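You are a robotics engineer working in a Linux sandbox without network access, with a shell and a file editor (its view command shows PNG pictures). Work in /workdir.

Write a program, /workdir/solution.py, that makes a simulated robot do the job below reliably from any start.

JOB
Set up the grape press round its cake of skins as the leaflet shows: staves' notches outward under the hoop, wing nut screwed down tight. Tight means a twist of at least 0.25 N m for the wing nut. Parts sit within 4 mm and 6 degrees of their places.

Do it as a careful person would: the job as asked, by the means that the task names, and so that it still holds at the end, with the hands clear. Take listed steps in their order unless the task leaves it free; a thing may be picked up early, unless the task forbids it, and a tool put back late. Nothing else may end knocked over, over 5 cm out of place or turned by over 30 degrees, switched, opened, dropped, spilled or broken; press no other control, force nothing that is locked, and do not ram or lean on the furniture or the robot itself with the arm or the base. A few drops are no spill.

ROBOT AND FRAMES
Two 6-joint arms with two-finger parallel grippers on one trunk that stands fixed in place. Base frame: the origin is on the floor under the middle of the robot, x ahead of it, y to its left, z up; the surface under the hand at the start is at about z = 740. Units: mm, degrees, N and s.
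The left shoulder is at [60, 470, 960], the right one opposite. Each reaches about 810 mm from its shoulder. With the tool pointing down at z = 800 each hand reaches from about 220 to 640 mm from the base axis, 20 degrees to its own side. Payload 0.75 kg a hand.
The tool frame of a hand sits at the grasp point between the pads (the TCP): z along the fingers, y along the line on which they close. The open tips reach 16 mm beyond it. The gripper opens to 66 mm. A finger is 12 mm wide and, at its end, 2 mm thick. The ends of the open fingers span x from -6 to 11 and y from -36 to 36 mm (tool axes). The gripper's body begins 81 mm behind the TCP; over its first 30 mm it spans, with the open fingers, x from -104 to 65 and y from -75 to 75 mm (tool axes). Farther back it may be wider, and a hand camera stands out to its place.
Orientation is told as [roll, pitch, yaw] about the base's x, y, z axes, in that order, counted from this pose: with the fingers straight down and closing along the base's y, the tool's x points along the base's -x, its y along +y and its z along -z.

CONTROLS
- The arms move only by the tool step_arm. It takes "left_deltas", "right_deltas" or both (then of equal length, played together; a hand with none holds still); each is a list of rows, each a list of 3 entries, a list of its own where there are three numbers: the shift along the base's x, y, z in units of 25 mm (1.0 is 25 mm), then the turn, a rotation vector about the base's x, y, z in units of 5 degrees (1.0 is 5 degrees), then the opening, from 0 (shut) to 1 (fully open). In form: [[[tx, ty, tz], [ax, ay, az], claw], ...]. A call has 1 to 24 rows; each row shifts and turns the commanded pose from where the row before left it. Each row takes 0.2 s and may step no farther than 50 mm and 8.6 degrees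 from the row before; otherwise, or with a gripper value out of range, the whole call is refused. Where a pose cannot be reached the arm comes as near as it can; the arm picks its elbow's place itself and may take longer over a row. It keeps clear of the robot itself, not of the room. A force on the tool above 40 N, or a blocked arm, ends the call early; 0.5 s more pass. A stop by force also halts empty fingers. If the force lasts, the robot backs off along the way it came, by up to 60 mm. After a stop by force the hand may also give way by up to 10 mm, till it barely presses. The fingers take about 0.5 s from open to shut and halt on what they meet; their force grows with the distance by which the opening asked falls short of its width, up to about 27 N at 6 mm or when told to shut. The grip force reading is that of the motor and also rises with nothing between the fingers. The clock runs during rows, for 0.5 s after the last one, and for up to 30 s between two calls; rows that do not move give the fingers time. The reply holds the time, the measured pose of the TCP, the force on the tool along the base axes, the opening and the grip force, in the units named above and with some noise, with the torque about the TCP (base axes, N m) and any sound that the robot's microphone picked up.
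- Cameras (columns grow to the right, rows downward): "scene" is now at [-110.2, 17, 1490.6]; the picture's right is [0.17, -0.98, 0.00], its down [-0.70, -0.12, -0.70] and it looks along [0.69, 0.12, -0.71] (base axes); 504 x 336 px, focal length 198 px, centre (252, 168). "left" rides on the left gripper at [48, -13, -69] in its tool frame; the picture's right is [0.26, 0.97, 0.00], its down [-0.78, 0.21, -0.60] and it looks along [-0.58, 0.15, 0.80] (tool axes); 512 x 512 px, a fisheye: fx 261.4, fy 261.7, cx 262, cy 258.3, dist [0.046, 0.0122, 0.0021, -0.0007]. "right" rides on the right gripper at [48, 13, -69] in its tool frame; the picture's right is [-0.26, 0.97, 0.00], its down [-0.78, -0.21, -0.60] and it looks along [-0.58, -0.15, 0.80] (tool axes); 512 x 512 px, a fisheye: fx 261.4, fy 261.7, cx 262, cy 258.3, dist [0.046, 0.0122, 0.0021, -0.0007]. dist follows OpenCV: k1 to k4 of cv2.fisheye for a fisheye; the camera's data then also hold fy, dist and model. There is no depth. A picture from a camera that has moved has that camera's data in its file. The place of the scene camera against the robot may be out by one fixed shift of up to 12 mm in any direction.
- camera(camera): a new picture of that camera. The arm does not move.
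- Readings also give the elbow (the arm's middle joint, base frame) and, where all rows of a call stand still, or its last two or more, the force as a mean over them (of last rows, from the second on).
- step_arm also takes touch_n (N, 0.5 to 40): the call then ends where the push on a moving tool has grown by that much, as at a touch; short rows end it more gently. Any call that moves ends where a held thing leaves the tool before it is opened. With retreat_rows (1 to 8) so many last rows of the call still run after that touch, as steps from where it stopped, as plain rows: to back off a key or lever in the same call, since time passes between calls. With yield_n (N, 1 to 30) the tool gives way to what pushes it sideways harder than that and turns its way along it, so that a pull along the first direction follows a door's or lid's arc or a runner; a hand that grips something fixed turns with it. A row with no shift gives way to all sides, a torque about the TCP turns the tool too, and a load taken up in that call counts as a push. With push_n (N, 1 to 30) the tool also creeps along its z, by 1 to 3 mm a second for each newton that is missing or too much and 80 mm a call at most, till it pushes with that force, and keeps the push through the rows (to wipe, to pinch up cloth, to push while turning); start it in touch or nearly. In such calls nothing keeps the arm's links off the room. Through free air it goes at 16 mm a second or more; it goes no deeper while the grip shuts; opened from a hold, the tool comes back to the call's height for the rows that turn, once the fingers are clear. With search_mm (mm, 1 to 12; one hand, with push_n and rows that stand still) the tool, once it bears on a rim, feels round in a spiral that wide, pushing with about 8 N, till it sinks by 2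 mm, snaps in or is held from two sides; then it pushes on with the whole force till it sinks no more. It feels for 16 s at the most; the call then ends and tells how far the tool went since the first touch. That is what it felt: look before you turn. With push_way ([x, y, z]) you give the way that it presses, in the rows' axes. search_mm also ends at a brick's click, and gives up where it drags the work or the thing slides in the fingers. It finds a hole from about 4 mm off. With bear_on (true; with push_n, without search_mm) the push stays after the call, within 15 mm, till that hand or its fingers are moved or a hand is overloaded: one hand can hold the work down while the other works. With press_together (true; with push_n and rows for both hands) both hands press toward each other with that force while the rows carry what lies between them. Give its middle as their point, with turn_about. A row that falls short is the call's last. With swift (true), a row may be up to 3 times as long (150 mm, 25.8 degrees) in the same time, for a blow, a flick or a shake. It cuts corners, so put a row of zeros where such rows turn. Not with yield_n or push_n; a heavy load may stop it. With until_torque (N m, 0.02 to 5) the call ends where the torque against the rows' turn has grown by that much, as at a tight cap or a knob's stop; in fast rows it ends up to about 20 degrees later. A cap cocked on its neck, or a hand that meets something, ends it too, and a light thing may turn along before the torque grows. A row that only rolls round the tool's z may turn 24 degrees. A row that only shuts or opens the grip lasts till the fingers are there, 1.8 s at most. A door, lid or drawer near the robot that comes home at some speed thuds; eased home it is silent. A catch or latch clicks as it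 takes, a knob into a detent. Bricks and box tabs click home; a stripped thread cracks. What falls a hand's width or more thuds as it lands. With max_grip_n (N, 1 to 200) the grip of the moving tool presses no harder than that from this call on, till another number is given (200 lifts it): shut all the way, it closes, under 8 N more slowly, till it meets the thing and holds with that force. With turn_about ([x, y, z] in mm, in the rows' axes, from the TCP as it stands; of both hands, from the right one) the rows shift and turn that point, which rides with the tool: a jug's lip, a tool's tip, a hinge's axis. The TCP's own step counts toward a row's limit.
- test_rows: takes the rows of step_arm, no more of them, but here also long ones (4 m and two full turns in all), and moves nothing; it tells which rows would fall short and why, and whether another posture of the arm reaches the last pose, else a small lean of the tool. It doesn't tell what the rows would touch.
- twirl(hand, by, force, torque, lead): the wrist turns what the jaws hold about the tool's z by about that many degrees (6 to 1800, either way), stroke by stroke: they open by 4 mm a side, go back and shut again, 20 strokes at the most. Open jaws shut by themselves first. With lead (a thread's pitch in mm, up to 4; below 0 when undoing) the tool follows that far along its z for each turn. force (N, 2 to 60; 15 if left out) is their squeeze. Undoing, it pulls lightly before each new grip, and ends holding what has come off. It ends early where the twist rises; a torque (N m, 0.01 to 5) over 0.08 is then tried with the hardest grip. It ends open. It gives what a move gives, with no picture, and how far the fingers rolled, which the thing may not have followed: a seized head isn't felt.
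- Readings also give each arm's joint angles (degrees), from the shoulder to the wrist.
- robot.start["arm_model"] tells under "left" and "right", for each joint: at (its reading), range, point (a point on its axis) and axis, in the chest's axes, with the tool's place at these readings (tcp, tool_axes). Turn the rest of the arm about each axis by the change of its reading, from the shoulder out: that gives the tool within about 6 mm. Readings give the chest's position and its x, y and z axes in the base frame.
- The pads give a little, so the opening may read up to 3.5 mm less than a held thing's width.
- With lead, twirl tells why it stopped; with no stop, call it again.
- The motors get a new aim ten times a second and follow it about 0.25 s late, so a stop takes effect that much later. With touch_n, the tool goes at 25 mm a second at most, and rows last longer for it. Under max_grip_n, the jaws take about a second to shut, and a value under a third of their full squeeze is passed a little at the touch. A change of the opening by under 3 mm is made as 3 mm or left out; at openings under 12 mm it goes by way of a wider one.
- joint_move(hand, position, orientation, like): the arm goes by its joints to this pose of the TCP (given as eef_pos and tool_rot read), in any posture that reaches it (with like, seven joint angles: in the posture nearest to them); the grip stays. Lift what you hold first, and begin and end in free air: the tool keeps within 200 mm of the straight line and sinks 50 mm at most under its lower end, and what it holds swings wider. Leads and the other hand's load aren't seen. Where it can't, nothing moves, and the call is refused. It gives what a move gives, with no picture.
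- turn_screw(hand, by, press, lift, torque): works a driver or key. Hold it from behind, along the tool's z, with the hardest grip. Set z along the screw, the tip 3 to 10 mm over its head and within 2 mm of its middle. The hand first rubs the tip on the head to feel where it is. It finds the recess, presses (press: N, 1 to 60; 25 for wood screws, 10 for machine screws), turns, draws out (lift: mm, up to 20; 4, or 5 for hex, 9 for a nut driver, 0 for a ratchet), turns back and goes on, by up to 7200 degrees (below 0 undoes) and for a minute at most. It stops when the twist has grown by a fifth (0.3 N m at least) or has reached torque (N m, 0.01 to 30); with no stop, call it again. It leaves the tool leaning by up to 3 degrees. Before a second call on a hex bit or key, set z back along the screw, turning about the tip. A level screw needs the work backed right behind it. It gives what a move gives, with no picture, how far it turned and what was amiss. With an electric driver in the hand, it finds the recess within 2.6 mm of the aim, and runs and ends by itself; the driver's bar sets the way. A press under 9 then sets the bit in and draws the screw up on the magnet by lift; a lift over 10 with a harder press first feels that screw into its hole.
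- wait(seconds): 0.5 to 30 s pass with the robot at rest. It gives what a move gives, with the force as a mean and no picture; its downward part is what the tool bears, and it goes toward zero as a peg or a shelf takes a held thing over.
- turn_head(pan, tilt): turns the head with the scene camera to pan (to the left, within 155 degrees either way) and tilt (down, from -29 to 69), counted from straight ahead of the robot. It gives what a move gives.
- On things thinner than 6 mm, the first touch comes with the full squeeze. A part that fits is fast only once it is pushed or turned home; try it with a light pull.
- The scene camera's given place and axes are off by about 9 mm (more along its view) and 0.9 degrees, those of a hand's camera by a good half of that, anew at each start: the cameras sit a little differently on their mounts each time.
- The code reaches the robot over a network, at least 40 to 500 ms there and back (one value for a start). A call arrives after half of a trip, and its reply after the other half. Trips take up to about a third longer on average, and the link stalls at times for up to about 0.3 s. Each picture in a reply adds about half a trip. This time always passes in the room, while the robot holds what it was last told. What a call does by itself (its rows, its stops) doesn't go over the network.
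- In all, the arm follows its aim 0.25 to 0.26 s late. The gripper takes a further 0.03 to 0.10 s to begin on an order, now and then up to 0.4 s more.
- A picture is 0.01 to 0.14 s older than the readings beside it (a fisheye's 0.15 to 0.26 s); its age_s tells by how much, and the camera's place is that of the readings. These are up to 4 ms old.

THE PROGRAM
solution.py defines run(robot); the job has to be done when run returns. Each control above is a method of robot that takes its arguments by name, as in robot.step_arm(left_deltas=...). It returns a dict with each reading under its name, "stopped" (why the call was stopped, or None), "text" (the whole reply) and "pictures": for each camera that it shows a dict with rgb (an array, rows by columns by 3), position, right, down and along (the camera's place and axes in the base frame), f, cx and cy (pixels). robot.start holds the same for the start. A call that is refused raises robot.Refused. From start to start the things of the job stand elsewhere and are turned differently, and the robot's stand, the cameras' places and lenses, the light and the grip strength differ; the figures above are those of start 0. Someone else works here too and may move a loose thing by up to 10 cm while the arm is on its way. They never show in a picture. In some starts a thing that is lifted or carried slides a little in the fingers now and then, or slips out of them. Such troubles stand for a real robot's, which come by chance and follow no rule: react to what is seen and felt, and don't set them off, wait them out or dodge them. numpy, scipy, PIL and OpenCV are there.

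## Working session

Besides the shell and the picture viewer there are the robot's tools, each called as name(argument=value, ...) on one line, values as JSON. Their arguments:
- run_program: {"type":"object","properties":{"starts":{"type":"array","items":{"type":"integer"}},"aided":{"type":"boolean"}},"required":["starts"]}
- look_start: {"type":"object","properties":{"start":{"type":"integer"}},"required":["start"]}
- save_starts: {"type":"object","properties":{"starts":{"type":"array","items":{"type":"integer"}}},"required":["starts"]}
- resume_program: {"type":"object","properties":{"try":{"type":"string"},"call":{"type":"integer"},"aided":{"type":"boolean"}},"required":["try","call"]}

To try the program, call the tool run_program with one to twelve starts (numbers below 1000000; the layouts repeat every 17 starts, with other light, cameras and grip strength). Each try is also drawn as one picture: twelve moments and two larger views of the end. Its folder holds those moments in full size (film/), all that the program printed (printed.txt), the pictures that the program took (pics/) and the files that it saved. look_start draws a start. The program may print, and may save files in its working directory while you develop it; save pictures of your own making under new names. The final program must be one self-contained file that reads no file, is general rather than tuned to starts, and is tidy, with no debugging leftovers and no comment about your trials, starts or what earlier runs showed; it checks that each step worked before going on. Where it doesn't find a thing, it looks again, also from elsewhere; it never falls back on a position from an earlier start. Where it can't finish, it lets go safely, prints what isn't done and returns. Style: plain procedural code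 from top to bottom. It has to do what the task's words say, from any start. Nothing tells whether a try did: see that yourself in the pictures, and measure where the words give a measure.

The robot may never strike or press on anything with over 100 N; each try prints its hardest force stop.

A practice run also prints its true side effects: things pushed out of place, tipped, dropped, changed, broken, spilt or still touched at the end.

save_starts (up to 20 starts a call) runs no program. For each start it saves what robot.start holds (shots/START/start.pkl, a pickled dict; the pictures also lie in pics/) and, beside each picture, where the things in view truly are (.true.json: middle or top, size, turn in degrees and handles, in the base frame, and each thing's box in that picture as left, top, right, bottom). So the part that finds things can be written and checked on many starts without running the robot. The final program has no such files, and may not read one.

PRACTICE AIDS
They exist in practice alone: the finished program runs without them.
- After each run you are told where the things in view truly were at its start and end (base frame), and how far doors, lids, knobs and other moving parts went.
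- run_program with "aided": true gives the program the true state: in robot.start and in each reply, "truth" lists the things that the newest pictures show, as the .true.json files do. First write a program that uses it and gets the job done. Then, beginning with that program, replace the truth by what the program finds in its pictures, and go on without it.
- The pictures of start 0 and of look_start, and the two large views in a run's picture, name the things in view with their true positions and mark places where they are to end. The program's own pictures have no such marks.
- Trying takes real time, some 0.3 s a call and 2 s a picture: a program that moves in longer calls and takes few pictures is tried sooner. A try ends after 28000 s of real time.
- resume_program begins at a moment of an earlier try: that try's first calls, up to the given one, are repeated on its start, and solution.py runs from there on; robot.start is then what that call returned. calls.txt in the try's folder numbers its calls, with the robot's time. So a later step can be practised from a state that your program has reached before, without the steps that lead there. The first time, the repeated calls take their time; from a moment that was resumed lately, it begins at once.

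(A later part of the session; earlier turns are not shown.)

```bash
cd /workdir; cat src/j_fit.py
```

```text
# ------------------------------------------------------------------ fitting the parts

def cornered(seat, end, tilt, out, along, height):
    """A stave over its slot, tilted so that the outer corner at one end of its foot is lowest."""
    corner = pose((6, 19 * end, 0))
    lean = spin(x=-6 * end * tilt, y=4 * tilt)
    return seat @ pose((out, along * end, height)) @ corner @ lean @ inv(corner)


def stave_entries(arm, seat):
    """The ways of tilting a stave that the hand has room for, the best first."""
    way = (where(world.base) @ seat)[:3, 3] - arm.shoulder
    ahead = 1 if way @ (where(world.base) @ seat)[:3, 1] > 0 else -1
    points, scene, entries = hand_points(arm.width), scene_without(), []
    for end, tilt in ((ahead, 1), (ahead, 0.6), (-ahead, 1), (-ahead, 0.6)):
        tools = np.array([tool_for(arm, cornered(seat, end, tilt, *place))
                          for place in ((-2, -6, 22), (4, -6, 10), (1, 1, 9))])
        if np.isfinite(strain(arm, tools)).all() and clearance(points, tools, scene).min() > 1:
            entries.append((end, tilt))
    return (entries * 2 + [(ahead, 0)] * 2)[:2]


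def insert_stave(arm, seat):
    """Dips a corner of the foot into the slot, slides it to the slot's corner and rights it."""
    if not carry(arm, seat):
        return False
    for end, tilt in stave_entries(arm, seat):
        def at(share, *place):
            return cornered(seat, end, share * tilt, *place)

        if not align(arm, at(1, -2, -6, 22) if tilt else raised(seat, 20), 1.8 if tilt else 0.6):
            return False
        if tilt:
            feed(arm, [at(1, -2, -6, 12), at(1, 4, -6, 11), at(1, -3, -6, 10.5), at(1, 4, -6, 9.5),
                       at(1, 0, -5, 9.5)])
            f1=error_from(arm,at(1,0,0,0))[:3]#DEV
            feed(arm, [at(1, 1, 2.5, 9)])
            f2=error_from(arm,at(1,0,0,0))[:3]#DEV
        feed(arm, [at(0, 0, 1.5 * (tilt > 0), 7.5)])
        f3=error_from(arm,seat)[:3],force(arm)#DEV
        for height in (1, -4):
            if 3 < error_from(arm, seat)[2] < height + 13:
                feed(arm, [raised(seat, height)])
                f3+=(error_from(arm,seat)[2].round(1),)#DEV
        felt = error_from(arm, seat)[2]
        seen = see_held(arm, 0.8)
        error = error_from(arm, seat)
        say('  entry',end,tilt,*((f1,f2) if tilt else ()),*f3,'felt',felt.round(1),seen,error[:3])#DEV
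        if felt < 4.5 and error[2] < 8 and norm(error[:2]) < 6 and arm.width > EMPTY:
            return True
        glide(arm, raised(where(arm), 26 - felt), 3)
        if not see_held(arm, 0.8):
            return False
    return False


def lower_part(arm, seat):
    """Lines a part up over the mouth of its seat, eases it in, and lowers it the rest of the way."""
    sort = arm.held.kind
    entry = moved(seat, -sort.inward * outward(seat))
    if not carry(arm, seat):
        return False
    for _ in range(4):
        if not align(arm, raised(entry, sort.mouth + 6), sort.slack):
            return False
        say('  aligned',error_from(arm,seat),force(arm),gap(arm.held.frame@arm.grip.tool))#DEV
        for step, height in enumerate(np.linspace(-1, sort.mouth - 7, 1 + int(sort.mouth / 15))[::-1]):
            place = raised(seat if step else entry, height)
            if step:
                press_down(arm, place)
            else:
                feed(arm, [place])
            pre=error_from(arm,seat)[:3]#DEV
            if not see_held(arm, 0.8):
                return False
            error = error_from(arm, seat)
            say('  lower',round(height),pre,error,force(arm))#DEV
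            if error[2] > height + (6 if step else 4):
                break
        else:
            if norm(error[:2]) < 3 and norm(error[3:]) < 4:
                return True
        feed(arm, [raised(entry, sort.mouth + 6)], 3)
    return False


def lower_hoop(arm, seat):
    """Sinks the hoop round the staves until only the side in the fingers is still at their tops."""
    if not carry(arm, seat):
        return False
    for _ in range(4):
        if not align(arm, raised(seat, HOOP.mouth + 7), HOOP.slack):
            return False
        say('  aligned',error_from(arm,seat),force(arm),gap(arm.held.frame@arm.grip.tool))#DEV
        tips = apply(inv(arm.held.frame), FINGER_POINTS)
        side = spin(z=45 * round(heading(apply(inv(arm.held.frame), PAD)) / 45))[:3, 0]
        level = raised(seat, HOOP.mouth - max(tips[:, 2].min(), 0) + 2)
        sunk = level @ pose(62 * side, 6 * np.cross(side, UP)) @ pose(-62.4 * side)
        feed(arm, [level, sunk])
        if not see_held(arm, 0.8):
            return False
        say('  fed',error_from(arm,sunk))#DEV
        if error_from(arm, sunk)[2] < 4.5 and not align(arm, sunk, 1.0):
            return False
        error = error_from(arm, sunk)
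        say('  sunk',tips[:,2].min().round(1),side,error,force(arm),gap(arm.held.frame@arm.grip.tool))#DEV
        if error[2] < 4.5 and norm(error[:2]) < 3.5:
            return True
        feed(arm, [raised(seat, HOOP.mouth + 7)], 3)
    return False


def start_nut(arm, seat):
    """Sets the nut squarely on the spindle and presses it until its thread has taken."""
    if not carry(arm, seat):
        return False
    for _ in range(4):
        if not align(arm, raised(seat, NUT.mouth + 6), NUT.slack):
            return False
        say('  aligned',error_from(arm,seat),force(arm),gap(arm.held.frame@arm.grip.tool))#DEV
        press_down(arm, raised(seat, -2))
        if not see_held(arm, 0.8):
            return False
        error = error_from(arm, seat)
        say('  pressed',error,force(arm),gap(arm.held.frame@arm.grip.tool))#DEV
        if error[2] < 2 and norm(error[:2]) < 2.5:
            return True
        feed(arm, [raised(seat, NUT.mouth + 6)], 3)
    return False


def offset_of(part):
    """How far the middle of a part on the press is shifted and turned from its seat."""
    middle = pose(part.kind.middle)
    return gap(inv(part.seat @ middle) @ part.frame @ middle)


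def is_seated(part, seat, arm=None):
    """Looks whether a part lies in its seat; if no view shows it there, it counts as loose."""
    sort, found = part.kind, where(world.base) @ seat
    part.seat, middle = seat, pose(sort.middle)
    for attempt in range(3):
        put(part, where(world.base) @ seat, world.base, [1, 1, 0.5, 1, 1, 1.5])
        pic = take_picture(arm) if arm and not attempt else look_at_thing(part)
        if pic and find_press(pic) and track(pic, part, [doubt_of(part, [3, 3, 5, 4, 4, 5])] * 2):
            error, found = offset_of(part), where(part)
            say('  seated?',error,truth_of(part))#DEV
            across = error[:2] / [2.5 if sort is BLOCK else 1, 1]
            if norm(across) < 3.4 and abs(error[2]) < 3 and norm(error[3:]) < 5:
                level = nudge(error * [1, 1, 0, 0, 0, 1] * (sort is not STAVE))
                put(part, where(world.base) @ seat @ middle @ level @ inv(middle), world.base,
                    [0.6, 0.6, 0.2, 0.4, 0.4, 0.8])
                return True
        say('  not seen in seat')#DEV
    put(part, found, None, [2, 2, 2, 2, 2, 2])
    call_in_doubt(part)
    return False


def survey(parts, spread, sites, arms):
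    """Measures parts on the press that may have moved by this spread; gives those not seen."""
    doubt, unseen = np.diag(np.square(spread)), parts
    for part in parts:
        world.cov[part.at, part.at] += doubt
    points = np.vstack([apply(where(part), sites) for part in parts])
    for arm in arms:
        pic = look_at(points, None, [arm])
        seen = [part.at for part in parts if pic and track(pic, part, [1.5 * doubt])]
        unseen = [part for part in unseen if part.at not in seen]
    return unseen


def lean_of(stave):
    """How far the top of a seated stave leans inward."""
    return -apply(inv(stave.seat) @ stave.frame, (0, 0, 102))[0]


def survey_staves(arms):
    unseen = survey(seated(STAVE), [0.2, 0.2, 0, 0.5, 1.2, 0.3], [(-4, 0, 102)], arms)
    say('  leans',len(unseen),np.array([lean_of(t) for t in sorted(seated(STAVE),key=lambda t:heading(t.seat[:3,3]))]),true_leans())#DEV
    return unseen


def straddle(place, choices, play):
    """Takes a hand's open jaws round something at this place of the press, and gives that arm."""
    costs = grip_costs(where(world.base) @ place, choices, scene_without(), play)
    side, index = cheapest(costs + [grip.cost for grip in choices])
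    arm, grip = world.arms[side], choices[index]

    def goal(height):
        return raised(where(world.base) @ place, height) @ grip.tool

    if costs.min() == np.inf or not clear_the_way(arm):
        return None
    set_opening(arm, grip.width + play)
    if not travel(arm, goal(HOVER)):
        return None
    for height in (20, 0, 0):
        find_press(take_picture(arm))
        settle(arm, goal(height), 0.8, PAD)
    say('  astride',arm.side,round(costs.min(),1),apply(grip.tool,PAD),gap(inv(goal(0))@where(arm)),force(arm))#DEV
    return arm


def withdraw(arm, opening):
    set_opening(arm, opening)
    unsettle_press()
    rise(arm, HOVER)


def pinch(stave):
    """Pinches a leaning stave to the hoop: if merely pushed, it would drag the hoop along."""
    arm = straddle(stave.seat, PINCHES, 18)
    if arm:
        set_opening(arm, PINCHES[0].width)
        withdraw(arm, PINCHES[0].width + 18)
    return arm


def straighten_staves():
    """The hoop holds staves as it found them: rights those that would stop the boards."""
    survey_staves(world.arms)
    for _ in range(6):
        worst = max(seated(STAVE), key=lean_of)
        arm = lean_of(worst) > 1.6 and pinch(worst)
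        if not arm:
            break
        worst.frame = worst.seat
        survey_staves([arm])


def misfit(block):
    """How far a block is off its place, with a turn of three degrees counting as two mm."""
    off = offset_of(block)
    return max(np.hypot(off[0], off[1] / 1.5), abs(off[5]) / 1.5)


def survey_blocks():
    """Measures the blocks from both sides, and gives the one that is farther off its place."""
    ends = [(x, y, 23.6) for x in (-49, -30, 30, 49) for y in (-10, 10)]
    survey(seated(BLOCK), [2.5, 1, 0.1, 0.2, 0.2, 1.5], ends, world.arms)
    say('  blocks',*[offset_of(b)[[0,1,5]] for b in seated(BLOCK)],*[w for w in true_press().split() if 'block' in w])#DEV
    return max(seated(BLOCK), key=misfit)


def slide_home(block):
    """Grips a block where it lies on the cleats, and slides it squarely into its place."""
    place = block.frame
    arm = straddle(place, SLIDES, 14)
    if arm:
        set_opening(arm, 0)
        press = where(world.base)
        goal = press @ block.seat @ inv(press @ place) @ where(arm)
        middle = apply(inv(where(arm)) @ press @ place, BLOCK.middle)
        settle(arm, goal, 0.6, middle, (1, 1, 0.3))
        say('  slid',arm.width,gap(inv(goal)@where(arm)),force(arm))#DEV
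        withdraw(arm, SLIDES[0].width + 14)
        put(block, where(world.base) @ block.seat, world.base, [1.5, 1.5, 0.3, 0.4, 0.4, 2])
    return arm


def centre_blocks(slack):
    """Little guides the blocks: slides them until they lie even and square."""
    for _ in range(5):
        block = survey_blocks()
        if misfit(block) < slack or not slide_home(block):
            break


def seat_for(arm, seats):
    """The seat that the held part can best be brought to in its present grip."""
    costs = seat_costs(arm.held.kind, seats, [held_grip(arm)])[:, world.arms.index(arm), 0]
    return seats[costs.argmin()] if costs.min() < np.inf else None


def fill(sort, seats):
    """Gets a part of this kind into one of these seats, and tells whether it lies there."""
    fit = {STAVE.name: insert_stave, HOOP.name: lower_hoop, NUT.name: start_nut}.get(
        sort.name, lower_part)
    plan, tries, dead_ends = None, 0, 0
    for _ in range(28):
        for arm in world.arms:
            check_grip(arm)
        if plan is None or plan.arm.held is None:
            complete_stock(sort)
            plan, tries = plan_move(sort, seats), 0
            say(sort.name,*((plan.arm.side,plan.grip.width,'lean',np.degrees(np.arccos(-plan.grip.tool[2,2])).round(),'way',plan.way.swing,plan.way.tip,plan.way.play,'cost',round(plan.cost,1),'stop' if plan.spot is not None else '',middle_of(plan.thing)) if plan else ('NO PLAN',[middle_of(t) for t in things_of(sort) if t.parent is None])))#DEV
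            if plan is None:
                dead_ends += 1
                if dead_ends == 4:
                    return False
                for thing in loose_parts(sort):
                    call_in_doubt(thing)
                for thing in loose_parts() if dead_ends > 1 else ():
                    forget(thing)
            elif not pick(plan):
                plan.thing.failures += 1
            continue
        arm, tries = plan.arm, tries + 1
        direct = plan.spot is None and tries < 3 and is_secure(arm)
        seat = seat_for(arm, seats) if direct else None
        if seat is None:
            plan.thing.failures += plan.spot is None
            stop = stopover_for(arm, seats)
            if stop is None:
                return False
            set_down(arm, stop.spot)
        elif fit(arm, seat) and is_seated(let_go(arm, 6 if sort is HOOP else 12), seat, arm):
            return True
    return False
```

```bash
cd /workdir; cat src/b_shapes.py; cat src/h_look.py
```

```text
# ------------------------------------------------------------------ shapes

ON_EDGE = spin(x=90)
SLOT_RADIUS, SLOT_FLOOR, SLOT_TOP = 61.2, 26.0, 41.3
CAKE_TOP, SPINDLE_TOP = 99.8, 201.0


def polygon(apothem, sides):
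    a = (np.arange(sides) + 0.5) * 2 * np.pi / sides
    return apothem / np.cos(np.pi / sides) * np.c_[np.cos(a), np.sin(a)]


def circle(radius, sides=32):
    return polygon(radius * (1 + np.cos(np.pi / sides)) / 2, sides)


def rect(x0, x1, y0, y1):
    y0, y1 = sorted((y0, y1))
    return np.array([[x0, y0], [x1, y0], [x1, y1], [x0, y1]], float)


def prism(bottom, z0, z1, stuff="", top=None, holes=(), frame=np.eye(4)):
    """A convex solid between two outlines, with its planes and its edges."""
    top = bottom if top is None else top
    low = apply(frame, np.c_[bottom, np.full(len(bottom), z0)])
    high = apply(frame, np.c_[top, np.full(len(top), z1)])
    low2, high2 = np.roll(low, -1, 0), np.roll(high, -1, 0)
    side = np.cross(low2 - low, high - low)
    side /= norm(side, axis=1)[:, None]
    up = np.tile(frame[:3, 2], (len(low), 1))
    normals = np.vstack([side, up[0], -up[0]])
    edges = [np.stack([low, low2, side, -up], 1), np.stack([high, high2, side, up], 1),
             np.stack([low, high, side, np.roll(side, 1, 0)], 1)]
    corners = np.vstack([low, high])
    middle = corners.mean(0)
    return SimpleNamespace(
        normals=normals, offsets=(normals * np.vstack([low, high[0], low[0]])).sum(1),
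        edges=np.vstack(edges + [hole.edges for hole in holes]), stuff=stuff, holes=holes,
        corners=corners, middle=middle, radius=norm(corners - middle, axis=1).max())


def placed(solid, T):
    """A copy of the solid, standing at the pose T."""
    normals, edges = solid.normals @ T[:3, :3].T, solid.edges @ T[:3, :3].T
    edges[:, :2] += T[:3, 3]
    return SimpleNamespace(
        normals=normals, offsets=solid.offsets + normals @ T[:3, 3], edges=edges,
        stuff=solid.stuff, holes=[placed(hole, T) for hole in solid.holes],
        middle=apply(T, solid.middle), radius=solid.radius)


def outside(solid, points):
    """How far the points lie outside the solid, its holes left aside."""
    return (points @ solid.normals.T - solid.offsets).max(-1)


def skin(solid, spacing):
    """Points spread over the surface of a solid."""
    low, high = np.split(solid.corners, 2)
    layers = np.linspace(0, 1, int(norm(high - low, axis=1).max() / spacing) + 2)
    rings = [low + share * (high - low) for share in layers]
    for cap in (low, high):
        middle = cap.mean(0)
        count = int(norm(cap - middle, axis=1).max() / spacing) + 1
        rings += [middle + share * (cap - middle) for share in np.arange(count) / count]
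    points = np.vstack([np.linspace(a, b, int(norm(b - a) / spacing * 1.5) + 2)
                        for ring in rings for a, b in zip(ring, np.roll(ring, -1, 0))])
    for hole in solid.holes:
        points = points[outside(hole, points) > 0.01]
    return points[np.unique(np.round(points / spacing), axis=0, return_index=True)[1]]


def kind(name, solids, rests=(np.eye(4),), turns=360, spacing=5.0):
    """A kind of thing. Rests are the ways it lies; turns is its period in yaw."""
    cloud = np.vstack([skin(solid, spacing) for solid in solids])
    middle = (cloud.min(0) + cloud.max(0)) / 2
    rests = [raised(R, -min(apply(R, s.corners)[:, 2].min() for s in solids)) for R in rests]
    return SimpleNamespace(
        name=name, solids=solids, stuff=solids[0].stuff, rests=rests, turns=turns, cloud=cloud,
        short=0, marks=cloud[::2], middle=middle, radius=norm(cloud - middle, axis=1).max(), grips=[])


def base_solids():
    basin = prism(circle(91.5, 48), SLOT_FLOOR, 39.5, top=circle(98.7, 48))
    slots = [prism(rect(55, 68, -19.2, 19.2), SLOT_FLOOR, SLOT_TOP, frame=spin(z=45 * k))
             for k in range(8)]
    return [prism(circle(95.8, 48), 14.6, 39.5, "red", top=circle(102.3, 48), holes=[basin]),
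            prism(polygon(72.3, 8), SLOT_FLOOR, SLOT_TOP, "iron", holes=slots),
            prism(circle(50.6), SLOT_TOP, CAKE_TOP, "cake"),
            prism(circle(7.5, 16), CAKE_TOP, 196.5, "steel"),
            prism(circle(7.5, 16), 196.5, SPINDLE_TOP, "steel", top=circle(6, 16))]


def stave_solids():
    neck = [[-6.09, 79], [1.09, 79], [1.09, 94], [-2.6, 102], [-6.09, 102]]
    return [prism(rect(-6.09, 6.09, -19, 19), 0, 79, "oak"),
            prism(neck, -19, 19, "oak", frame=ON_EDGE)]


def hoop_solids():
    ring = prism(polygon(67.4, 8), 0, 18, "iron", holes=[prism(polygon(62.6, 8), 0, 18)])
    return [ring] + [prism(rect(67.4, 90.5, -6.7, 6.7), 1, 17, "iron", frame=spin(z=a))
                     for a in (0, 180)]


def board_solids():
    arc = np.linspace(-1, 1, 17) * np.arccos(0.9 / 52.5)
    notch = prism(rect(0.9, 9.3, -9.3, 9.3), 0, 13)
    return [prism(52.5 * np.c_[np.cos(arc), np.sin(arc)], 0, 13, "pine", holes=[notch]),
            prism(rect(19, 33, -40, 40), 13, 35.5, "pine"),
            prism(rect(19, 33, 35.7, 40), 35.5, 41, "pine"),
            prism(rect(19, 33, -35.7, -40), 35.5, 41, "pine")]


def plate_solids():
    bore = [prism(circle(8.2, 16), 0, 20)]
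    return [prism(circle(34), 0, 6, "red", holes=bore),
            prism(circle(17, 24), 6, 20, "red", holes=bore)]


def nut_solids():
    boss = prism(circle(16.1, 24), 0, 19.5, "brass", holes=[prism(circle(8, 16), 0, 19.5)])
    wing = [[14, 2], [30, 12], [30, 34], [20, 34], [14, 18.6]]
    return [boss] + [prism(wing, -4.1, 4.1, "brass", frame=spin(z=a) @ ON_EDGE) for a in (0, 180)]


def fingertips(width):
    """The front wedges of both fingers, in the tool frame."""
    w = width / 2
    return [prism(rect(-16.7, 16.4, s * (w + 3.9), s * (w + 19.1)), -25, 16.7, "finger",
                  top=rect(-1.9, 7.9, s * (w - 0.2), s * (w + 1.5))) for s in (1, -1)]


def finger_roots(width):
    w = width / 2
    return [solid for s in (1, -1) for solid in (
        prism(rect(-28, 30, s * (w + 5), s * (w + 25)), -46, -25, "root",
              top=rect(-17.5, 21, s * (w + 3.5), s * (w + 20))),
        prism(rect(-28, 30, s * (w + 5), s * (w + 25)), -80, -46, "root"))]


HAND_BODY = [prism(rect(-27, 30, -75, 75), -102, -78), prism(rect(-104, -25, -24, 24), -135, -81),
             prism(rect(28, 65, -25, 25), -90, -63), prism(rect(-32, 32, -32, 32), -235, -100)]

BASE = kind("press base", base_solids(), turns=45, spacing=6)
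BASE.rests, BASE.marks = [np.eye(4)], BASE.cloud[norm(BASE.cloud[:, :2], axis=1) > 80]
STAVE = kind("stave", stave_solids(),
             [np.eye(4), spin(y=-90), spin(y=90), spin(x=90), spin(x=-90)])
HOOP = kind("hoop", hoop_solids(), turns=180)
BOARD = kind("half board", board_solids())
BLOCK = kind("block", [prism(rect(-49.8, 49.8, -11.75, 11.75), 0.3, 23.8, "dark")], turns=180)
BLOCK.rests = [np.eye(4)]
PLATE = kind("pressure plate", plate_solids(), turns=15)
NUT = kind("wing nut", nut_solids(), turns=180, spacing=4)
RACK_SLOTS = [pose((x, y, 5)) for x in (-78, -26, 26, 78) for y in (-37.5, 37.5)]
RACK_HOLES = [prism(rect(-6.5, 6.5, -19.5, 19.5), 0, 13, frame=slot) for slot in RACK_SLOTS]
RACK = kind("rack", [prism(rect(-105, 105, -70, 70), 0, 18, "rack", holes=RACK_HOLES)],
            turns=180, spacing=9)
LEAFLET = kind("leaflet", [prism(rect(0, 2, -211, 211), 0, 305, "paper", frame=spin(y=29))],
               spacing=10)
JUG = kind("jug", [prism(circle(47), 0, 183, "blue")], turns=15, spacing=10)
PLATFORM = kind("platform", [prism(rect(-200, 162, -700, 700), 700, 835)], spacing=200)
BUILT = kind("built press", [prism(circle(70, 16), 40, 128), prism(circle(55, 16), 128, 165),
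                             prism(rect(-7, 7, -91, 91), 106, 124)], spacing=20)
ORDER = [STAVE, HOOP, BOARD, BLOCK, PLATE, NUT]
STOCK = [(LEAFLET, 1), (RACK, 1), (JUG, 1), (HOOP, 1), (PLATE, 1), (NUT, 1),
         (BOARD, 2), (STAVE, 8), (BLOCK, 2)]


# ------------------------------------------------------------------ looking about

# Hand poses for the first look round, high over the table: place, azimuth, lean.
FIRST_VIEWS = [((330, 250, 1060), -45, 10), ((250, 200, 1010), -80, 0), ((450, 280, 1030), -65, 20),
               ((330, 130, 1060), -10, 15), ((300, 380, 1040), 0, 15)]


def visible(arm, tool, points, farthest, leaving=None):
    """Which of the points the arm's camera would see well from this tool pose."""
    to_camera = inv(tool @ arm.camera.frame)
    local = apply(to_camera, points)
    distance = norm(local, axis=1)
    scene = [(fingertips(OPEN) + finger_roots(OPEN), inv(arm.camera.frame)),
             (PLATFORM.solids, to_camera)]
    scene += [(thing.kind.solids, to_camera @ where(thing))
              for thing in world.things if thing is not leaving]
    unhidden = cast(scene, local / distance[:, None])[0] > distance - 15
    return unhidden & (local[:, 2] > 0.65 * distance) & (distance < farthest)


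def find_press(pic):
    """Follows the press as a whole, or finds it anew, and then measures it part by part."""
    base = world.base
    share, parts = in_sight(pic, base, 600), parts_on(base)
    if share < 0.1:
        return True
    if not track(pic, base, [doubt_of(base, [4, 4, 0, 0, 0, 3])], parts):
        if share < 0.4:
            return True
        say('  PRESS NOT SEEN')#DEV
        if not (track(pic, base, [doubt_of(base, [15, 15, 0, 0, 0, 8])] * 3, parts)
                or find_base(pic)):
            return False
    if parts and norm(middle_of(base) - where(pic.camera)[:3, 3]) < 330:
        for thing in [base] + [part for part in parts if part.kind is not STAVE]:
            track(pic, thing)
    return True


def unsettle_press():
    """After a touch, the parts on the press may lie a little differently."""
    for part in parts_on(world.base):
        if part.kind is not STAVE:
            loosen(part, [1, 1, 0, 0, 0, 1.5])


def look_round(arm):
    """Takes a picture and brings everything that it shows up to date."""
    pic = take_picture(arm)
    if find_press(pic):
        take_stock(pic)
        world.unseen &= ~visible(arm, where(arm), CELLS, 380)
    return pic


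def clear_the_way(arm):
    return all(park(other) for other in world.arms if other is not arm)


def look_at(points, thing=None, arms=None):
    """Takes a free hand's camera to where it sees most of the points, and looks."""
    middle, scene, views = points.mean(0), scene_without(), []
    for arm in arms or [arm for arm in world.arms if arm.held is None]:
        azimuths = heading(middle - arm.shoulder) + world.dice.uniform(-70, 70, 120)
        tools = np.array([
            pointing(middle, azimuth, world.dice.uniform(0, 60), world.dice.normal(0, 15))
            @ pose((0, 0, -world.dice.uniform(90, 260))) @ pose(turn=world.dice.normal(0, 10, 3))
            for azimuth in azimuths])
        tools = tools[(strain(arm, tools) < 1.5) & (height_of(hand_points(OPEN), tools) > OVERHEAD)]
        if len(tools):
            for tool in tools[clearance(hand_points(OPEN), tools, scene) >= AMPLE][:25]:
                share = visible(arm, tool, points, 400, thing).mean()
                bother = norm(tool[:3, 3] - middle) + 0.15 * norm((tool - where(arm))[:3, 3])
                views.append((bother / 600 - share, arm, tool))
    for _, arm, tool in sorted(views, key=lambda view: view[0])[:3]:
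        if clear_the_way(arm) and travel(arm, tool):
            set_opening(arm, OPEN)
            return look_round(arm)
    return None


def look_at_thing(thing):
    return look_at(apply(where(thing), thing.kind.cloud[::len(thing.kind.cloud) // 25]), thing)


def missing_kinds():
    return [sort for sort, count in STOCK if sort.grips and len(things_of(sort)) < count]


def doubtful_things():
    return [thing for thing in loose_parts() if thing.visits < 2
            and (thing.sightings < 2 or (lookalikes(thing) and thing.facing < SURE_OF_FACING))]


def search_table():
    """Looks at some large patch of the table that hasn't been seen lately."""
    near_an_arm = np.min([norm(CELLS - arm.shoulder, axis=1) for arm in world.arms], 0) < 790
    open_table = near_an_arm & (CELLS[:, 0] > world.table_edge)
    for leaflet in things_of(LEAFLET):
        open_table &= apply(inv(where(leaflet)), CELLS)[:, 0] < 0
    open_table &= norm((CELLS - middle_of(world.base))[:, :2], axis=1) > 110
    if (world.unseen & open_table).sum() < 8:
        world.unseen[:] = True
    left = np.flatnonzero(world.unseen & open_table)
    near = norm(CELLS[left, None] - CELLS[left], axis=2) < 110
    patch = left[near[(near.sum(1) * world.dice.uniform(0.7, 1, len(left))).argmax()]]
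    look_at(CELLS[patch])
    world.unseen[patch] &= world.unseen[patch].mean() < 0.8


def complete_stock(needed=None):
    """Looks closer at doubtful things and searches for missing ones, until all are found.

    A search that has failed is made again only when the needed kind has run out.
    """
    for turn in range(18):
        doubtful, missing = doubtful_things(), missing_kinds()
        if doubtful:
            doubtful[0].visits += 1
            look_at_thing(doubtful[0])
        elif not missing or (world.searched and (needed not in missing or loose_parts(needed))):
            break
        elif world.at_work and turn % 3 == 0:
            look_at(world.lost_at + world.dice.normal(0, [30, 30, 15], (25, 3)))
        else:
            search_table()
    world.searched = True
    world.unseen &= bool(missing_kinds())


def first_look():
    """Calibrates both hands against the press, and finds the parts."""
    for arm in world.arms:
        clear_the_way(arm)
        side, found = np.sign(arm.shoulder[1]), 0
        for place, azimuth, lean in FIRST_VIEWS:
            tool = pointing(np.array(place) * [1, side, 1], azimuth * side, lean)
            follow(arm, joint_steps([true_joints(arm), joints_for(arm, tool)]))
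            if found >= 2:
                look_round(arm)
                continue
            pic = take_picture(arm)
            if not found:
                calibrate_mount(pic)
            found += (found and track(pic, world.base)) or find_base(pic)
        arm.knows_press = found > 0
    if not all(arm.knows_press for arm in world.arms):
        return False
    complete_stock()
    return True
```

```bash
cd /workdir/dev; ls ../runs | tail -14; cut -c1-220 ../runs/044_start104/out.txt | head -150
```

```text
044_start100
044_start104
044_start89
044_start90
044_start91
044_start93
044_start94
044_start95
044_start96
044_start97
044_start98
044_start99
x007a
x007b
[38 125s] checkpoint stave0
[38 125s] stave right 7 lean 35.0 way 0 0 22 cost 2.4  [220.6 -52.2 791.1]
[52 176s]   pick True 5.8 [-0.4 -0.3 -0.4 -0.5 -0.1 -0. ]
[65 203s]   entry 1 1 [-0.1 -6.2 12.5] [-0.4  0.4  8.1] [-0.1  1.2  6.9] [ 5.9  5.1 -2.1] 2.8 felt 2.8 True [-0.1 -0.6  2.5]
[68 207s]   seated? [0.1 0.4 0.5 0.1 0.  0.1] ('true-base', array([61., -5., 77.]), -4.0, 0, 'est', array([61.2, -4.3, 77.5]))
[68 207s] checkpoint stave1
[68 207s] stave left 7 lean 30.0 way 0 0 22 cost 2.6  [423.5 126.3 791.1]
[84 240s]   pick True 5.8 [ 0.5  0.2 -0.1  0.3  0.1 -0.1]
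[94 261s]   entry -1 1 [-1.3  4.1 12.8] [-0.9  0.   8.5] [ 0.1 -1.7  6.1] [ 4.2 -4.6 -1.8] 2.3 felt 2.3 True [-0.4  0.3  1.4]
[97 265s]   seated? [-0.1 -0.3  0.6 -0.5  0.1 -0.2] ('true-base', array([46., 40., 77.]), 41.0, 0, 'est', array([46.5, 39.6, 77.6]))
[97 265s] checkpoint stave2
[97 265s] stave left 7 lean 0.0 way 0 0 22 cost 9.0 stop [444.3 197.7 791. ]
[112 304s]   pick True 5.8 [ 0.9 -0.  -0.3 -0.  -0.1  0.1]
[119 320s]   before release [-0.1 -0.5 -0.4 -0.2  0.  -0.2] [ 0.3 -0.3  1.5]
[122 324s]   set down True [260. 120.]
[122 324s] stave right 7 lean 30.0 way 0 0 22 cost 2.7  [259.6 119.7 791. ]
[140 359s]   pick True 5.8 [-0.1 -0.3  0.1 -0.4  0.1  0.3]
[142 365s]   PRESS NOT SEEN
[144 369s]   PRESS NOT SEEN
[154 397s]   before release [ 1.1  0.3  0.6 -0.1 -0.3  0.2] [ 2.4  7.4 -1.9]
[157 401s]   set down False [290. -30.]
[163 417s] stave left 7 lean 0.0 way 0 0 22 cost 8.7 stop [451.8 421.1 791. ]
[178 472s]   pick True 5.8 [ 0.   0.1  0.  -0.2 -0.3 -0. ]
[184 492s]   before release [ 0.3 -0.   0.1 -0.   0.1 -0.1] [ 1.2 -0.8  1.5]
[187 496s]   set down True [260. 120.]
[187 496s] stave right 7 lean 35.0 way 0 0 22 cost 2.4  [260.1 120.5 791. ]
[202 525s]   pick True 5.8 [-0.1 -0.2  0.1 -0.1  0.1 -0.1]
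[212 548s]   entry 1 1 [-4.2 -4.  15.5] [-5.9  3.  16.1] [-3.3  7.3 17. ] [-0.1 -0.6 10.5] felt 17.0 True [-3.4  2.2 17.2]
[222 566s]   entry 1 0.6 [-1.4 -2.6 14. ] [-0.7  2.7  9.3] [1.2 3.5 7.4] [-0.8 -1.5  1.4] 2.6 felt 2.6 True [0.6 1.4 2.3]
[225 570s]   seated? [ 0.3  0.2  0.7  0.5 -0.1 -0.5] ('true-base', array([ -6., -61.,  77.]), -95.0, 0, 'est', array([ -5.1, -61.3,  77.7]))
[225 570s] checkpoint stave3
[225 570s] stave left 7 lean 40.0 way 0 0 22 cost 5.1  [363.  378.8 790.9]
[239 595s]   pick True 5.8 [-1.1  0.2 -0.   0.1  0.1 -0.3]
[260 624s]   align: no room [12.] False
[270 644s]   before release [-1.3 -0.2  1.2 -0.1  0.3  0. ] [ 2.7 -5.5 -2.2]
[273 647s]   set down True [410.  90.]
[273 647s] stave left 7 lean 50.0 way 0 0 22 cost 4.1  [407.3  87.2 790.9]
[287 666s]   pick True 5.8 [-0.2  0.3  0.7  0.1  0.2 -0.2]
[305 689s]   align: no room [12.] False
[313 711s]   before release [ 0.7  0.7 -0.6  0.  -0.   0. ] [ 3.3  0.1 -4.5]
[316 714s]   set down False [440. 330.]
[322 729s] stave left 7 lean 0.0 way 0 0 22 cost 9.9 stop [455.5 266.2 791.1]
[339 770s]   pick True 5.8 [ 0.1  0.6  0.7  0.7  0.1 -0.1]
[346 784s]   before release [ 0.5 -0.5  0.4 -0.   0.  -0.2] [-3.9  1.4  0.1]
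[349 788s]   set down True [410. 210.]
[349 788s] stave left 7 lean 45.0 way 0 0 22 cost 3.6  [409.6 209.6 790.9]
[363 812s]   pick True 5.8 [ 0.3  0.2 -0.7 -0.   0.1  0.1]
[388 843s]   align: off [ 3.5 26.7 13.  19.3 -2.  -3.3]
[396 863s]   before release [-0.7 -0.3 -0.3  0.2 -0.3 -0.1] [-3.   1.1  1.1]
[399 867s]   set down False [380. 120.]
[406 884s] stave left 7 lean 5.0 way 0 0 22 cost 9.9 stop [529.2 265.  791. ]
[421 921s]   pick True 5.8 [ 0.1  0.4 -0.4  0.4  0.1  0. ]
[426 934s]   before release [ 0.1  0.2 -0.1 -0.1 -0.1  0.2] [-0.2 -0.8  1.7]
[429 938s]   set down True [410. 240.]
[429 938s] stave left 7 lean 45.0 way 0 0 22 cost 3.6  [410.5 240.1 791. ]
[443 962s]   pick True 5.8 [-0.9  0.5  0.8 -1.1  0.4 -1.3]
[458 985s]   align: no room [12.] False
[466 1006s]   before release [-0.5  0.3  0.3  0.2 -0.1 -0.4] [0.  0.6 1. ]
[469 1009s]   set down True [410. 240.]
[469 1009s] stave left 7 lean 40.0 way 0 0 22 cost 4.3  [409.5 240.3 790.9]
[482 1025s]   pick True 5.8 [ 1.1 -0.  -1.4 -0.5 -0.3 -0.2]
[497 1046s]   align: no room [12.] False
[508 1069s]   before release [ 3.4 -0.2 -1.3  0.  -0.6  0.1] [-2.5  2.5  1.3]
[511 1073s]   set down True [410. 240.]
[511 1073s] stave left 7 lean 45.0 way 0 0 22 cost 3.8  [407.9 241.  791. ]
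[526 1090s]   pick True 5.8 [ 1.7  1.   1.7 -3.1 -1.1 -2.9]
[532 1104s]   align: no room [12.] False
[541 1126s]   before release [ 0.2 -0.3 -0.2 -0.3 -0.1 -0.1] [-1.1  2.5  1.6]
[544 1130s]   set down False [410. 240.]
[551 1151s] stave left 7 lean 15.0 way 0 0 22 cost 10.6 stop [544.6 163.8 791. ]
[566 1183s]   pick True 5.8 [ 0.1  0.5  1.6  0.5  0.1 -0.1]
[573 1198s]   before release [ 0.5  0.8 -0.3 -0.1  0.   0. ] [0.9 1.4 1.9]
[576 1202s]   set down True [530. 330.]
[576 1202s] stave left 7 lean 45.0 way 0 0 22 cost 3.6  [529.2 330.7 791. ]
[592 1228s]   pick True 5.8 [-0.5  0.2 -0.4  0.   0.1 -0.2]
[613 1256s]   align: no room [12.] False
[624 1277s]   before release [ 0.6 -2.3  0.5 -0.2 -0.3 -0.4] [-0.8 -2.2  5.8]
[627 1280s]   set down False [260. 120.]
[693 1508s] stave left 7 lean 45.0 way 0 0 22 cost 11.0 stop [440.3 399.2 758. ]
[708 1545s]   pick True 5.8 [-0.5  0.1 -0.6 -0.3  0.3  0.1]
[708 1545s] FAILED stave
[716 1574s]   before release [ 0.8 -0.3  0.5 -0.2 -0.   0. ] [-0.3 -0.8  0.8]
[719 1578s]   set down True [500. 330.]
Not done: the staves, the hoop, the boards, the blocks, the plate, starting the nut, tightening the nut, keeping the blocks even
[720 1584s] base [ 485. -103.] -95.0 est[-1.3 -0.8] 60/0 61/0 62/0
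[720 1584s] real 2042 cpu 433
```

```bash
cd /workdir; cat src/e_motion.py; cat src/f_clear.py
```

```text
# ------------------------------------------------------------------ moving

OPEN = 66.0
FRICTION = np.array([0.13, 1.0, 0.4, 0.15, 0.18, 0.15])
SAG = np.array([0, 1.5, 0, 0, 0, 0])
LAG_RANGE = np.array([[-0.6, -1.0, -0.8, -0.8, -0.8, -0.8], [0.6, 1.2, 1.4, 0.8, 0.8, 0.8]])
JITTER = np.array([0.1, 0.15, 0.22, 0.35, 0.25, 0.4])


def read_pose(reply, side):
    roll, pitch, yaw = reply[side + "_tool_rot"]
    return pose(reply[side + "_eef_pos"], (0, 0, yaw)) @ spin(y=pitch) @ spin(x=roll) @ spin(y=180)


def take_readings(reply):
    for arm in world.arms:
        arm.read = joints_for(arm, read_pose(reply, arm.side))
        arm.width = reply[arm.side + "_grip_width"]


def load_on(arm, q):
    """A factor for each joint's sag and friction: the shoulder's grows as the arm reaches out."""
    out = norm(wrist_of(arm, tool_at(arm, q))[:2])
    return np.array([1, max(out / 500 - 0.12, 0.15), 1, 1, 1, 1])


def trailing(arm, q):
    """How far the joints come to rest from their command, given the way they last moved."""
    return arm.lag + load_on(arm, q) * (SAG - arm.friction * arm.way)


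def new_arm(side, start):
    """An arm at its start. Its lag is the part of the joints' trailing that has to be learned."""
    sign = -1 if side == "left" else 1
    tool, shot = read_pose(start, side), start["pictures"][side]
    lens = np.eye(4)
    lens[:3] = np.transpose([shot["right"], shot["down"], shot["along"], shot["position"]])
    arm = SimpleNamespace(
        side=side, shoulder=np.array([60, -470 * sign, 960.0]),
        signs=np.array([sign, 1, 1, sign, 1, sign]), offsets=np.zeros(6), play=np.zeros(6),
        at=new_unknowns(OFFSET_SPREAD), play_at=new_unknowns(PLAY_SPREAD), way=np.zeros(6),
        command=pointing(tool[:3, 3] + 7 * UP, 0), opening=OPEN, white=None, held=None,
        adrift=False, knows_press=False)
    arm.read = arm.read_at_picture = joints_for(arm, tool)
    arm.lag = arm.read - joints_for(arm, arm.command) - load_on(arm, arm.read) * SAG
    arm.friction = FRICTION
    arm.lag_cov = np.array([np.diag([1, (friction / 8) ** 2]) for friction in FRICTION])
    arm.camera = new_thing(None, nudge(gap(inv(tool) @ lens)), arm, MOUNT_SPREAD)
    return arm


def row_to(arm, command):
    shift = command[:3, 3] - arm.command[:3, 3]
    turn = gap(command @ inv(arm.command))[3:]
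    count = int(max(norm(shift) / 48, norm(turn) / 8.4)) + 1
    arm.command = command
    return [[(shift / count / 25).tolist(), (turn / count / 5).tolist(), arm.opening / OPEN]] * count


def send(arm, rows, **options):
    """Plays rows on one arm and tells why they were stopped, if they were."""
    for first in range(0, len(rows), 24):
        reply = world.robot.step_arm(**{arm.side + "_deltas": rows[first:first + 24]}, **options)
        take_readings(reply)
        world.reply = reply
        if reply["stopped"] or arm.side + " hand out of reach" in reply["text"]:
            arm.way, arm.adrift = np.zeros(6), True
            arm.command = tool_at(arm, arm.read - trailing(arm, arm.read))
            return reply["stopped"] or "out of reach"
    return None


def learn_lag(arm, command, shift):
    """Improves each joint's lag and friction from how far it trails its command.

    After a stop, or where no lag can explain it, the command was not what it was taken for.
    """
    surprise, load = arm.read - command - trailing(arm, arm.read), load_on(arm, arm.read)
    telling = (shift * arm.way > 0.15) | (surprise * arm.way < 0)
    telling |= np.abs(surprise) > 2 * arm.friction * load
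    if arm.adrift or np.abs(surprise).max() > 1.8:
        arm.command = tool_at(arm, command + surprise * (telling | (norm(shift) > 3)))
        arm.adrift = norm(shift) <= 3
        return
    slope = np.c_[np.ones(6), -arm.way * load]
    spread = np.einsum("jab,jb->ja", arm.lag_cov, slope)
    gain = telling[:, None] * spread / ((slope * spread).sum(1) + JITTER ** 2)[:, None]
    lag, arm.friction = arm.lag + gain[:, 0] * surprise, arm.friction + gain[:, 1] * surprise
    arm.lag = np.clip(lag, *LAG_RANGE)
    arm.command = tool_at(arm, command + lag - arm.lag)
    arm.lag_cov = arm.lag_cov - gain[:, :, None] * spread[:, None]


def note_load(arm):
    """A load taken up or let go changes how far the arm sags."""
    arm.lag_cov[:, 0, 0] += np.square([0, 0.25, 0.25, 0, 0.15, 0])


def follow(arm, path, free=True, **options):
    """Leads the arm through true joint angles, allowing for its joints' sag and friction."""
    before = last = arm.read
    command, rows = joints_for(arm, arm.command), []
    for q in path:
        aim = q - arm.offsets - arm.play
        moving = np.abs(aim - last) > 0.06
        arm.way = np.where(moving, np.sign(aim - last), arm.way)
        command = np.where(moving, aim - trailing(arm, aim), command)
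        last = np.where(moving, aim, last)
        rows += row_to(arm, tool_at(arm, command))
    stopped = send(arm, rows + row_to(arm, arm.command), **options)
    shift = arm.read - before
    arm.lag_cov[:, 0, 0] += (0.012 * norm(shift)) ** 2 + (JITTER / 4) ** 2
    if free and not stopped:
        learn_lag(arm, command, shift)
    return stopped


def straight(arm, A, B, pace):
    """Joint angles along the straight way from A to B, a pace apart."""
    far = max(norm(B[:3, 3] - A[:3, 3]) / pace, norm(gap(inv(A) @ B)[3:]) / min(7, pace / 3))
    return [joints_for(arm, between(A, B, share)) for share in np.linspace(0, 1, int(far) + 2)[1:]]


def glide(arm, goal, pace=12, **options):
    return follow(arm, straight(arm, where(arm), goal, pace), **options)


def settle(arm, goal, slack=1.0, point=(0, 0, 0), weights=(1, 1, 1)):
    """Goes to a pose near by, and corrects until the point of the tool is within the slack."""
    for _ in range(5):
        here = where(arm)
        off = norm((apply(goal, point) - apply(here, point)) * weights)
        if off < slack and norm(gap(inv(here) @ goal)[3:]) < max(0.7, slack / 2):
            return True
        if glide(arm, goal):
            return False
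    return False


def set_opening(arm, opening, **options):
    arm.opening = float(np.clip(opening, 0, OPEN))
    return send(arm, row_to(arm, arm.command) * 3, **options)


# ------------------------------------------------------------------ keeping clear

FAR, AMPLE, OVERHEAD = 30.0, 12.0, 135.0
FINGER_POINTS = np.vstack([skin(fingertips(0)[0], 5)] + [skin(s, 10) for s in finger_roots(0)[:2]])
BODY_POINTS = np.vstack([skin(solid, 16) for solid in HAND_BODY])
BODY_CORNERS = np.vstack([solid.corners for solid in HAND_BODY])


def hand_points(opening):
    finger = FINGER_POINTS + [0, opening / 2, 0]
    return np.vstack([finger, finger * [1, -1, 1], BODY_POINTS])


def scene_without(*left_out):
    """The kinds and poses of the things that are not in a hand."""
    return [(thing.kind, where(thing)) for thing in world.things
            if not is_arm(thing.parent) and not any(thing is other for other in left_out)]


def distance_to(sort, points):
    """How far points lie outside a thing. The hoop's and the basin's hollows count as room."""
    distance = np.full(len(points), FAR)
    for solid in sort.solids:
        apart = outside(solid, points)
        if sort in (HOOP, BASE) and solid is sort.solids[0]:
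            inside = solid.holes[0].offsets - points @ solid.holes[0].normals.T
            floor = inside[:, -1] if sort is BASE else FAR
            apart = np.maximum(apart, np.minimum(inside[:, :-2].min(1), floor))
        distance = np.minimum(distance, apart)
    return distance


def clearances(points, tools, scene, floor=0.0):
    """How far points of the tool keep from the table and from each thing, at each pose.

    Points far behind the fingertips need more room. The table counts as lower by the floor.
    """
    swept = points @ tools[:, :3, :3].transpose(0, 2, 1) + tools[:, None, :3, 3]
    worth = 1 / np.clip(1 + (10 - points[:, 2]) / 50, 1, 2.5)
    low, high = swept.min(1), swept.max(1)
    above = ((swept[..., 2] - TABLE) * worth).min(1)
    rooms = np.full((len(scene) + 2, len(tools)), AMPLE)
    rooms[-1] = np.minimum(above + floor * (above > 0.5), AMPLE)
    for room, (sort, T) in zip(rooms, scene + [(PLATFORM, np.eye(4))]):
        cloud = apply(T, sort.cloud)
        a, b = cloud.min(0) - FAR, cloud.max(0) + FAR
        rows = np.flatnonzero(((high > a) & (low < b)).all(1) & (above > -5))
        i, j = np.nonzero(((swept[rows] > a) & (swept[rows] < b)).all(2))
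        apart = distance_to(sort, apply(inv(T), swept[rows[i], j]))
        np.minimum.at(room, rows[i], apart * worth[j])
    return rooms


def clearance(points, tools, scene, floor=0.0):
    return clearances(points, tools, scene, floor).min(0)


def height_of(points, tools):
    """How high over the table the lowest of these points is at each pose."""
    return (tools[:, 2, :3] @ points.T).min(1) + tools[:, 2, 3] - TABLE


def forearm_clear(arm, tools):
    """Whether the forearm keeps off the spindle at these tool poses."""
    swivel, lift = np.moveaxis(np.radians(joints_for(arm, tools) * arm.signs)[..., :2], -1, 0)
    lift = lift + np.arctan2(UPPER_ARM[0], UPPER_ARM[2])
    elbow = norm(UPPER_ARM) * np.stack(
        [np.sin(lift) * np.cos(swivel), np.sin(lift) * np.sin(swivel), np.cos(lift)], -1)
    along = wrist_of(arm, tools) - elbow
    top = apply(where(world.base), (0, 0, SPINDLE_TOP)) - arm.shoulder - elbow
    share = np.clip((top * along).sum(-1, keepdims=True) / FOREARM ** 2, 0, 1)
    return norm(top - share * along, axis=-1) > 55


def strain(arm, tools):
    """A cost that grows toward the limits of the arm and is endless beyond them."""
    q = joints_for(arm, tools) - arm.offsets
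    spare = np.minimum(q - JOINT_LOW, JOINT_HIGH - q)
    reach = norm(wrist_of(arm, tools), axis=-1)
    corners = BODY_CORNERS @ tools[..., :3, :3].swapaxes(-1, -2) + tools[..., None, :3, 3]
    room = outside(PLATFORM.solids[0], corners).min(-1)
    cost = (2 * np.square(np.maximum(1 - spare / 25, 0)).sum(-1)
            + np.maximum(reach / 60 - 8.7, 0) ** 2 + np.maximum(4 - room / 10, 0) ** 2)
    possible = (spare.min(-1) > 3) & (reach < REACH - 5) & forearm_clear(arm, tools)
    return np.where(possible, cost, np.inf)


def carried_points(arm):
    """Points of the hand and of its load; for an iron load, also where it may sag to."""
    points = [hand_points(arm.width)]
    if arm.held is not None:
        for sag in (0, 15) if arm.held.kind in (HOOP, PLATE) else (0,):
            points.append(apply(inv(where(arm)) @ raised(where(arm.held), -sag), arm.held.kind.marks))
    return np.vstack(points)


def joint_steps(corners, pace=4.0):
    """Joint angles from corner to corner, slower at both ends."""
    corners = np.array(corners)
    run = np.r_[0, np.cumsum(np.abs(np.diff(corners, axis=0) * [2, 2, 1.5, 1, 1, 0.6]).max(1))]
    share = np.linspace(0, 1, int(run[-1] / pace / 1.3) + 3)[1:]
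    share -= 0.6 * np.sin(2 * np.pi * share) / (2 * np.pi)
    return np.transpose([np.interp(share * run[-1], run, column) for column in corners.T])


def detour(arm, T):
    """Joint angles for some pose above T and nearer to the shoulder."""
    while True:
        inward = (arm.shoulder - T[:3, 3]) * [1, 1, 0] * world.dice.uniform(0, 0.55) ** 2
        shift = inward + world.dice.normal(0, 25, 3) + world.dice.uniform(30, 190) * UP
        via = moved(T, shift) @ pose(turn=world.dice.normal(0, 8, 3))
        if reachable(arm, via) or world.dice.random() < 0.02:
            return np.clip(joints_for(arm, via), JOINT_LOW + arm.offsets, JOINT_HIGH + arm.offsets)


def route(arm, goal):
    """The shortest of many ways that keeps well clear of everything, and if it can, above it."""
    here, start, end = where(arm), true_joints(arm), joints_for(arm, goal)
    points, scene = carried_points(arm), scene_without()
    ways = [[start, end]]
    for _ in range(30):
        first, last = detour(arm, here), detour(arm, goal)
        ways += [[start, first, end], [start, last, end], [start, first, last, end]]
    ends = np.array([here, goal])
    given, heights = clearances(points, ends, scene), height_of(points, ends)
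    given = np.minimum(given, np.maximum(given.min(0), 3))[:, None]
    best, least = None, np.inf
    for steps in sorted(map(joint_steps, ways), key=len):
        tools = np.array([tool_at(arm, q) for q in steps])
        away = tools[:, None, :3, 3] - ends[:, :3, 3]
        high = np.minimum((heights - 15 + norm(away[..., :2], axis=2)).min(1), OVERHEAD)
        fault = max((high - height_of(points, tools)).max(), 0) / 25
        if fault < least and forearm_clear(arm, tools).all():
            needed = np.minimum((given - 1 + norm(away, axis=2) / 10).min(2), AMPLE)
            lack = max((needed - clearances(points, tools, scene)).max(), 0)
            if lack < 3 and fault + lack < least:
                best, least = steps, fault + lack
    return best


def travel(arm, goal):
    """Takes the arm to a pose by a clear way, and tells whether it got there."""
    steps = route(arm, goal)
    return steps is not None and not follow(arm, steps)


def park(arm):
    spot = pointing((250, np.sign(arm.shoulder[1]) * 440, 1090), 0)
    return norm((where(arm) - spot)[:3, 3]) < 40 or travel(arm, spot)
```

```bash
cd /workdir/dev; cat lg.py; cat ev.py | head -40; python3 lg.py 044:104 136 160 | cut -c1-250; python3 ev.py 044:104 | cut -c1-220 | head -40
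```

```text
"""lg.py run lo hi: calls"""
from h import *
L=load(sys.argv[1]);n=None
first=[k['n'] for nm,k,r in L if nm=='world'][0];n=first-(L[1][0]!='world')
for nm,k,r in L[1:]:
    if nm=='world': continue
    n+=1
    if int(sys.argv[2])<=n<=int(sys.argv[3]):
        s='left' if 'left_deltas' in k or k.get('camera')=='left' or k.get('hand')=='left' else 'right'
        if nm=='camera': print(n,'cam',s[0]);continue
        rows=k.get(s+'_deltas',[])
        print(n,s[0],len(rows),f"o{rows[-1][2]*66:.0f}",'w',r[s+'_grip_width'],r[s+'_eef_pos'],r[s+'_contact_force'],r['stopped'] or '', 'OOR' if 'out of reach' in r['text'] else '',[l for l in r['text'].split('\n') if 'sound' in l] or '')
"""ev.py run...: things that moved while no closed hand was at them"""
from h import *
for run in sys.argv[1:]:
    n=0;known=[];out=[];tcp={}
    for name,k,r in load(run):
        if name=='world': n=k['n'];continue
        if 'left_eef_pos' in r: prev=tcp;tcp={s:(np.array(r[s+'_eef_pos']),r[s+'_grip_width'],r[s+'_gripper_force']) for s in('left','right')}
        T=r.get('truth') or []
        if not known: known=[dict(t) for t in T];continue
        rest=[];free=list(known)
        for t in T:
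            c=[a for a in free if a['name']==t['name'] and norm(np.subtract(a['centre'],t['centre']))<3.6 and abs(wrap(a['yaw']-t['yaw']))<6]
            if c: free.remove(c[0])
            else: rest.append(t)
        for t in rest:
            a=min([a for a in free if a['name']==t['name']],key=lambda a:norm(np.subtract(a['centre'],t['centre'])),default=None)
            if a is None: known.append(dict(t));continue
            free.remove(a)
            near=min(tcp,key=lambda s:norm(tcp[s][0]-t['centre']));d=norm(tcp[near][0]-t['centre'])
            if not(d<85 and tcp[near][2]>8):
                dz=np.subtract(t['centre'],a['centre'])
                seated=t['name']=='iron hoop' and t['centre'][2]==855 or norm(dz[:2])<4 and -9<dz[2]<0 and t['centre'][2]>800
                if not seated: out.append(f"{n+1}:{t['name'].split()[-1]} {np.int32(a['centre']).tolist()}>{np.int32(t['centre']).tolist()} t{t['tilt']} {near[0]}{d:.0f}")
            a.update(t)
    print(run,*out[:14],sep='\n  ')
136 r 2 o29 w 29.0 [258.0, 113.8, 838.6] [3.3, 6.6, -2.3]   
137 r 3 o0 w 5.8 [258.1, 113.1, 838.4] [3.0, 5.9, 0.5]   
138 r 3 o0 w 5.8 [258.1, 113.0, 838.7] [2.8, 6.5, 0.5]   
139 r 7 o0 w 5.8 [257.7, 112.2, 884.3] [-0.3, 0.2, -3.8]   
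140 cam r
141 r 21 o0 w 5.8 [395.9, -51.7, 924.9] [-1.9, 3.9, 6.0]   
142 cam r
143 r 10 o0 w 5.8 [456.7, -101.7, 891.8] [-8.2, 0.6, 5.6]   
144 cam r
145 r 24 o0 w 5.8 [315.0, -57.7, 908.8] [0.7, 0.5, 1.9]   
146 r 4 o0 w 5.8 [309.6, -50.7, 876.5] [0.7, 0.8, 2.0]   
147 cam r
148 r 4 o0 w 5.8 [294.4, -36.2, 848.7] [1.0, 0.7, 0.8]   
149 cam r
150 r 14 o0 w 5.8 [285.1, -22.7, 878.8] [-0.7, -4.9, -0.8]   
151 r 2 o0 w 5.8 [283.6, -23.0, 877.1] [2.7, 8.8, -1.1]   
152 r 2 o0 w 5.8 [282.1, -22.7, 876.8] [2.5, 5.7, -1.5]   
153 r 2 o0 w 5.8 [282.1, -22.6, 877.0] [0.4, 6.6, -1.6]   
154 r 2 o0 w 5.8 [282.7, -21.9, 878.1] [2.4, 7.4, -1.9]   
155 r 3 o27 w 27.0 [282.7, -21.9, 878.8] [2.7, 8.1, -0.5]   
156 r 7 o27 w 27.0 [283.1, -21.7, 924.7] [0.3, 0.5, -1.9]   
157 cam r
158 r 19 o27 w 27.0 [276.0, -43.1, 896.8] [2.4, 5.9, -1.2]   
159 r 3 o66 w 65.8 [275.6, -43.6, 896.8] [-1.3, -2.0, -0.6]   
160 cam r
044:104
  141:base [367, -8, 840]>[431, -42, 840] t0 r92
  141:stave [428, -12, 819]>[492, -52, 817] t1 r144
  141:stave [414, 31, 818]>[480, -6, 817] t0 r144
  143:stave [492, -52, 817]>[547, -108, 817] t0 r117
  143:stave [480, -6, 817]>[538, -58, 818] t10 r118
  143:board [431, -173, 760]>[442, -204, 760] t0 r167
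  143:nut [538, -134, 757]>[577, -166, 757] t0 r192
  145:stave [538, -58, 818]>[532, -63, 817] t0 r236
  155:stave [278, -11, 838]>[333, -29, 746] t90 r142
  261:stave [531, -67, 818]>[532, -63, 817] t0 l219
  271:stave [409, 91, 801]>[406, 87, 791] t0 l61
  314:stave [441, 332, 805]>[441, 397, 759] t90 l113
  385:stave [532, -63, 817]>[530, -66, 818] t5 l86
  397:stave [372, 109, 795]>[412, 142, 746] t90 l90
```

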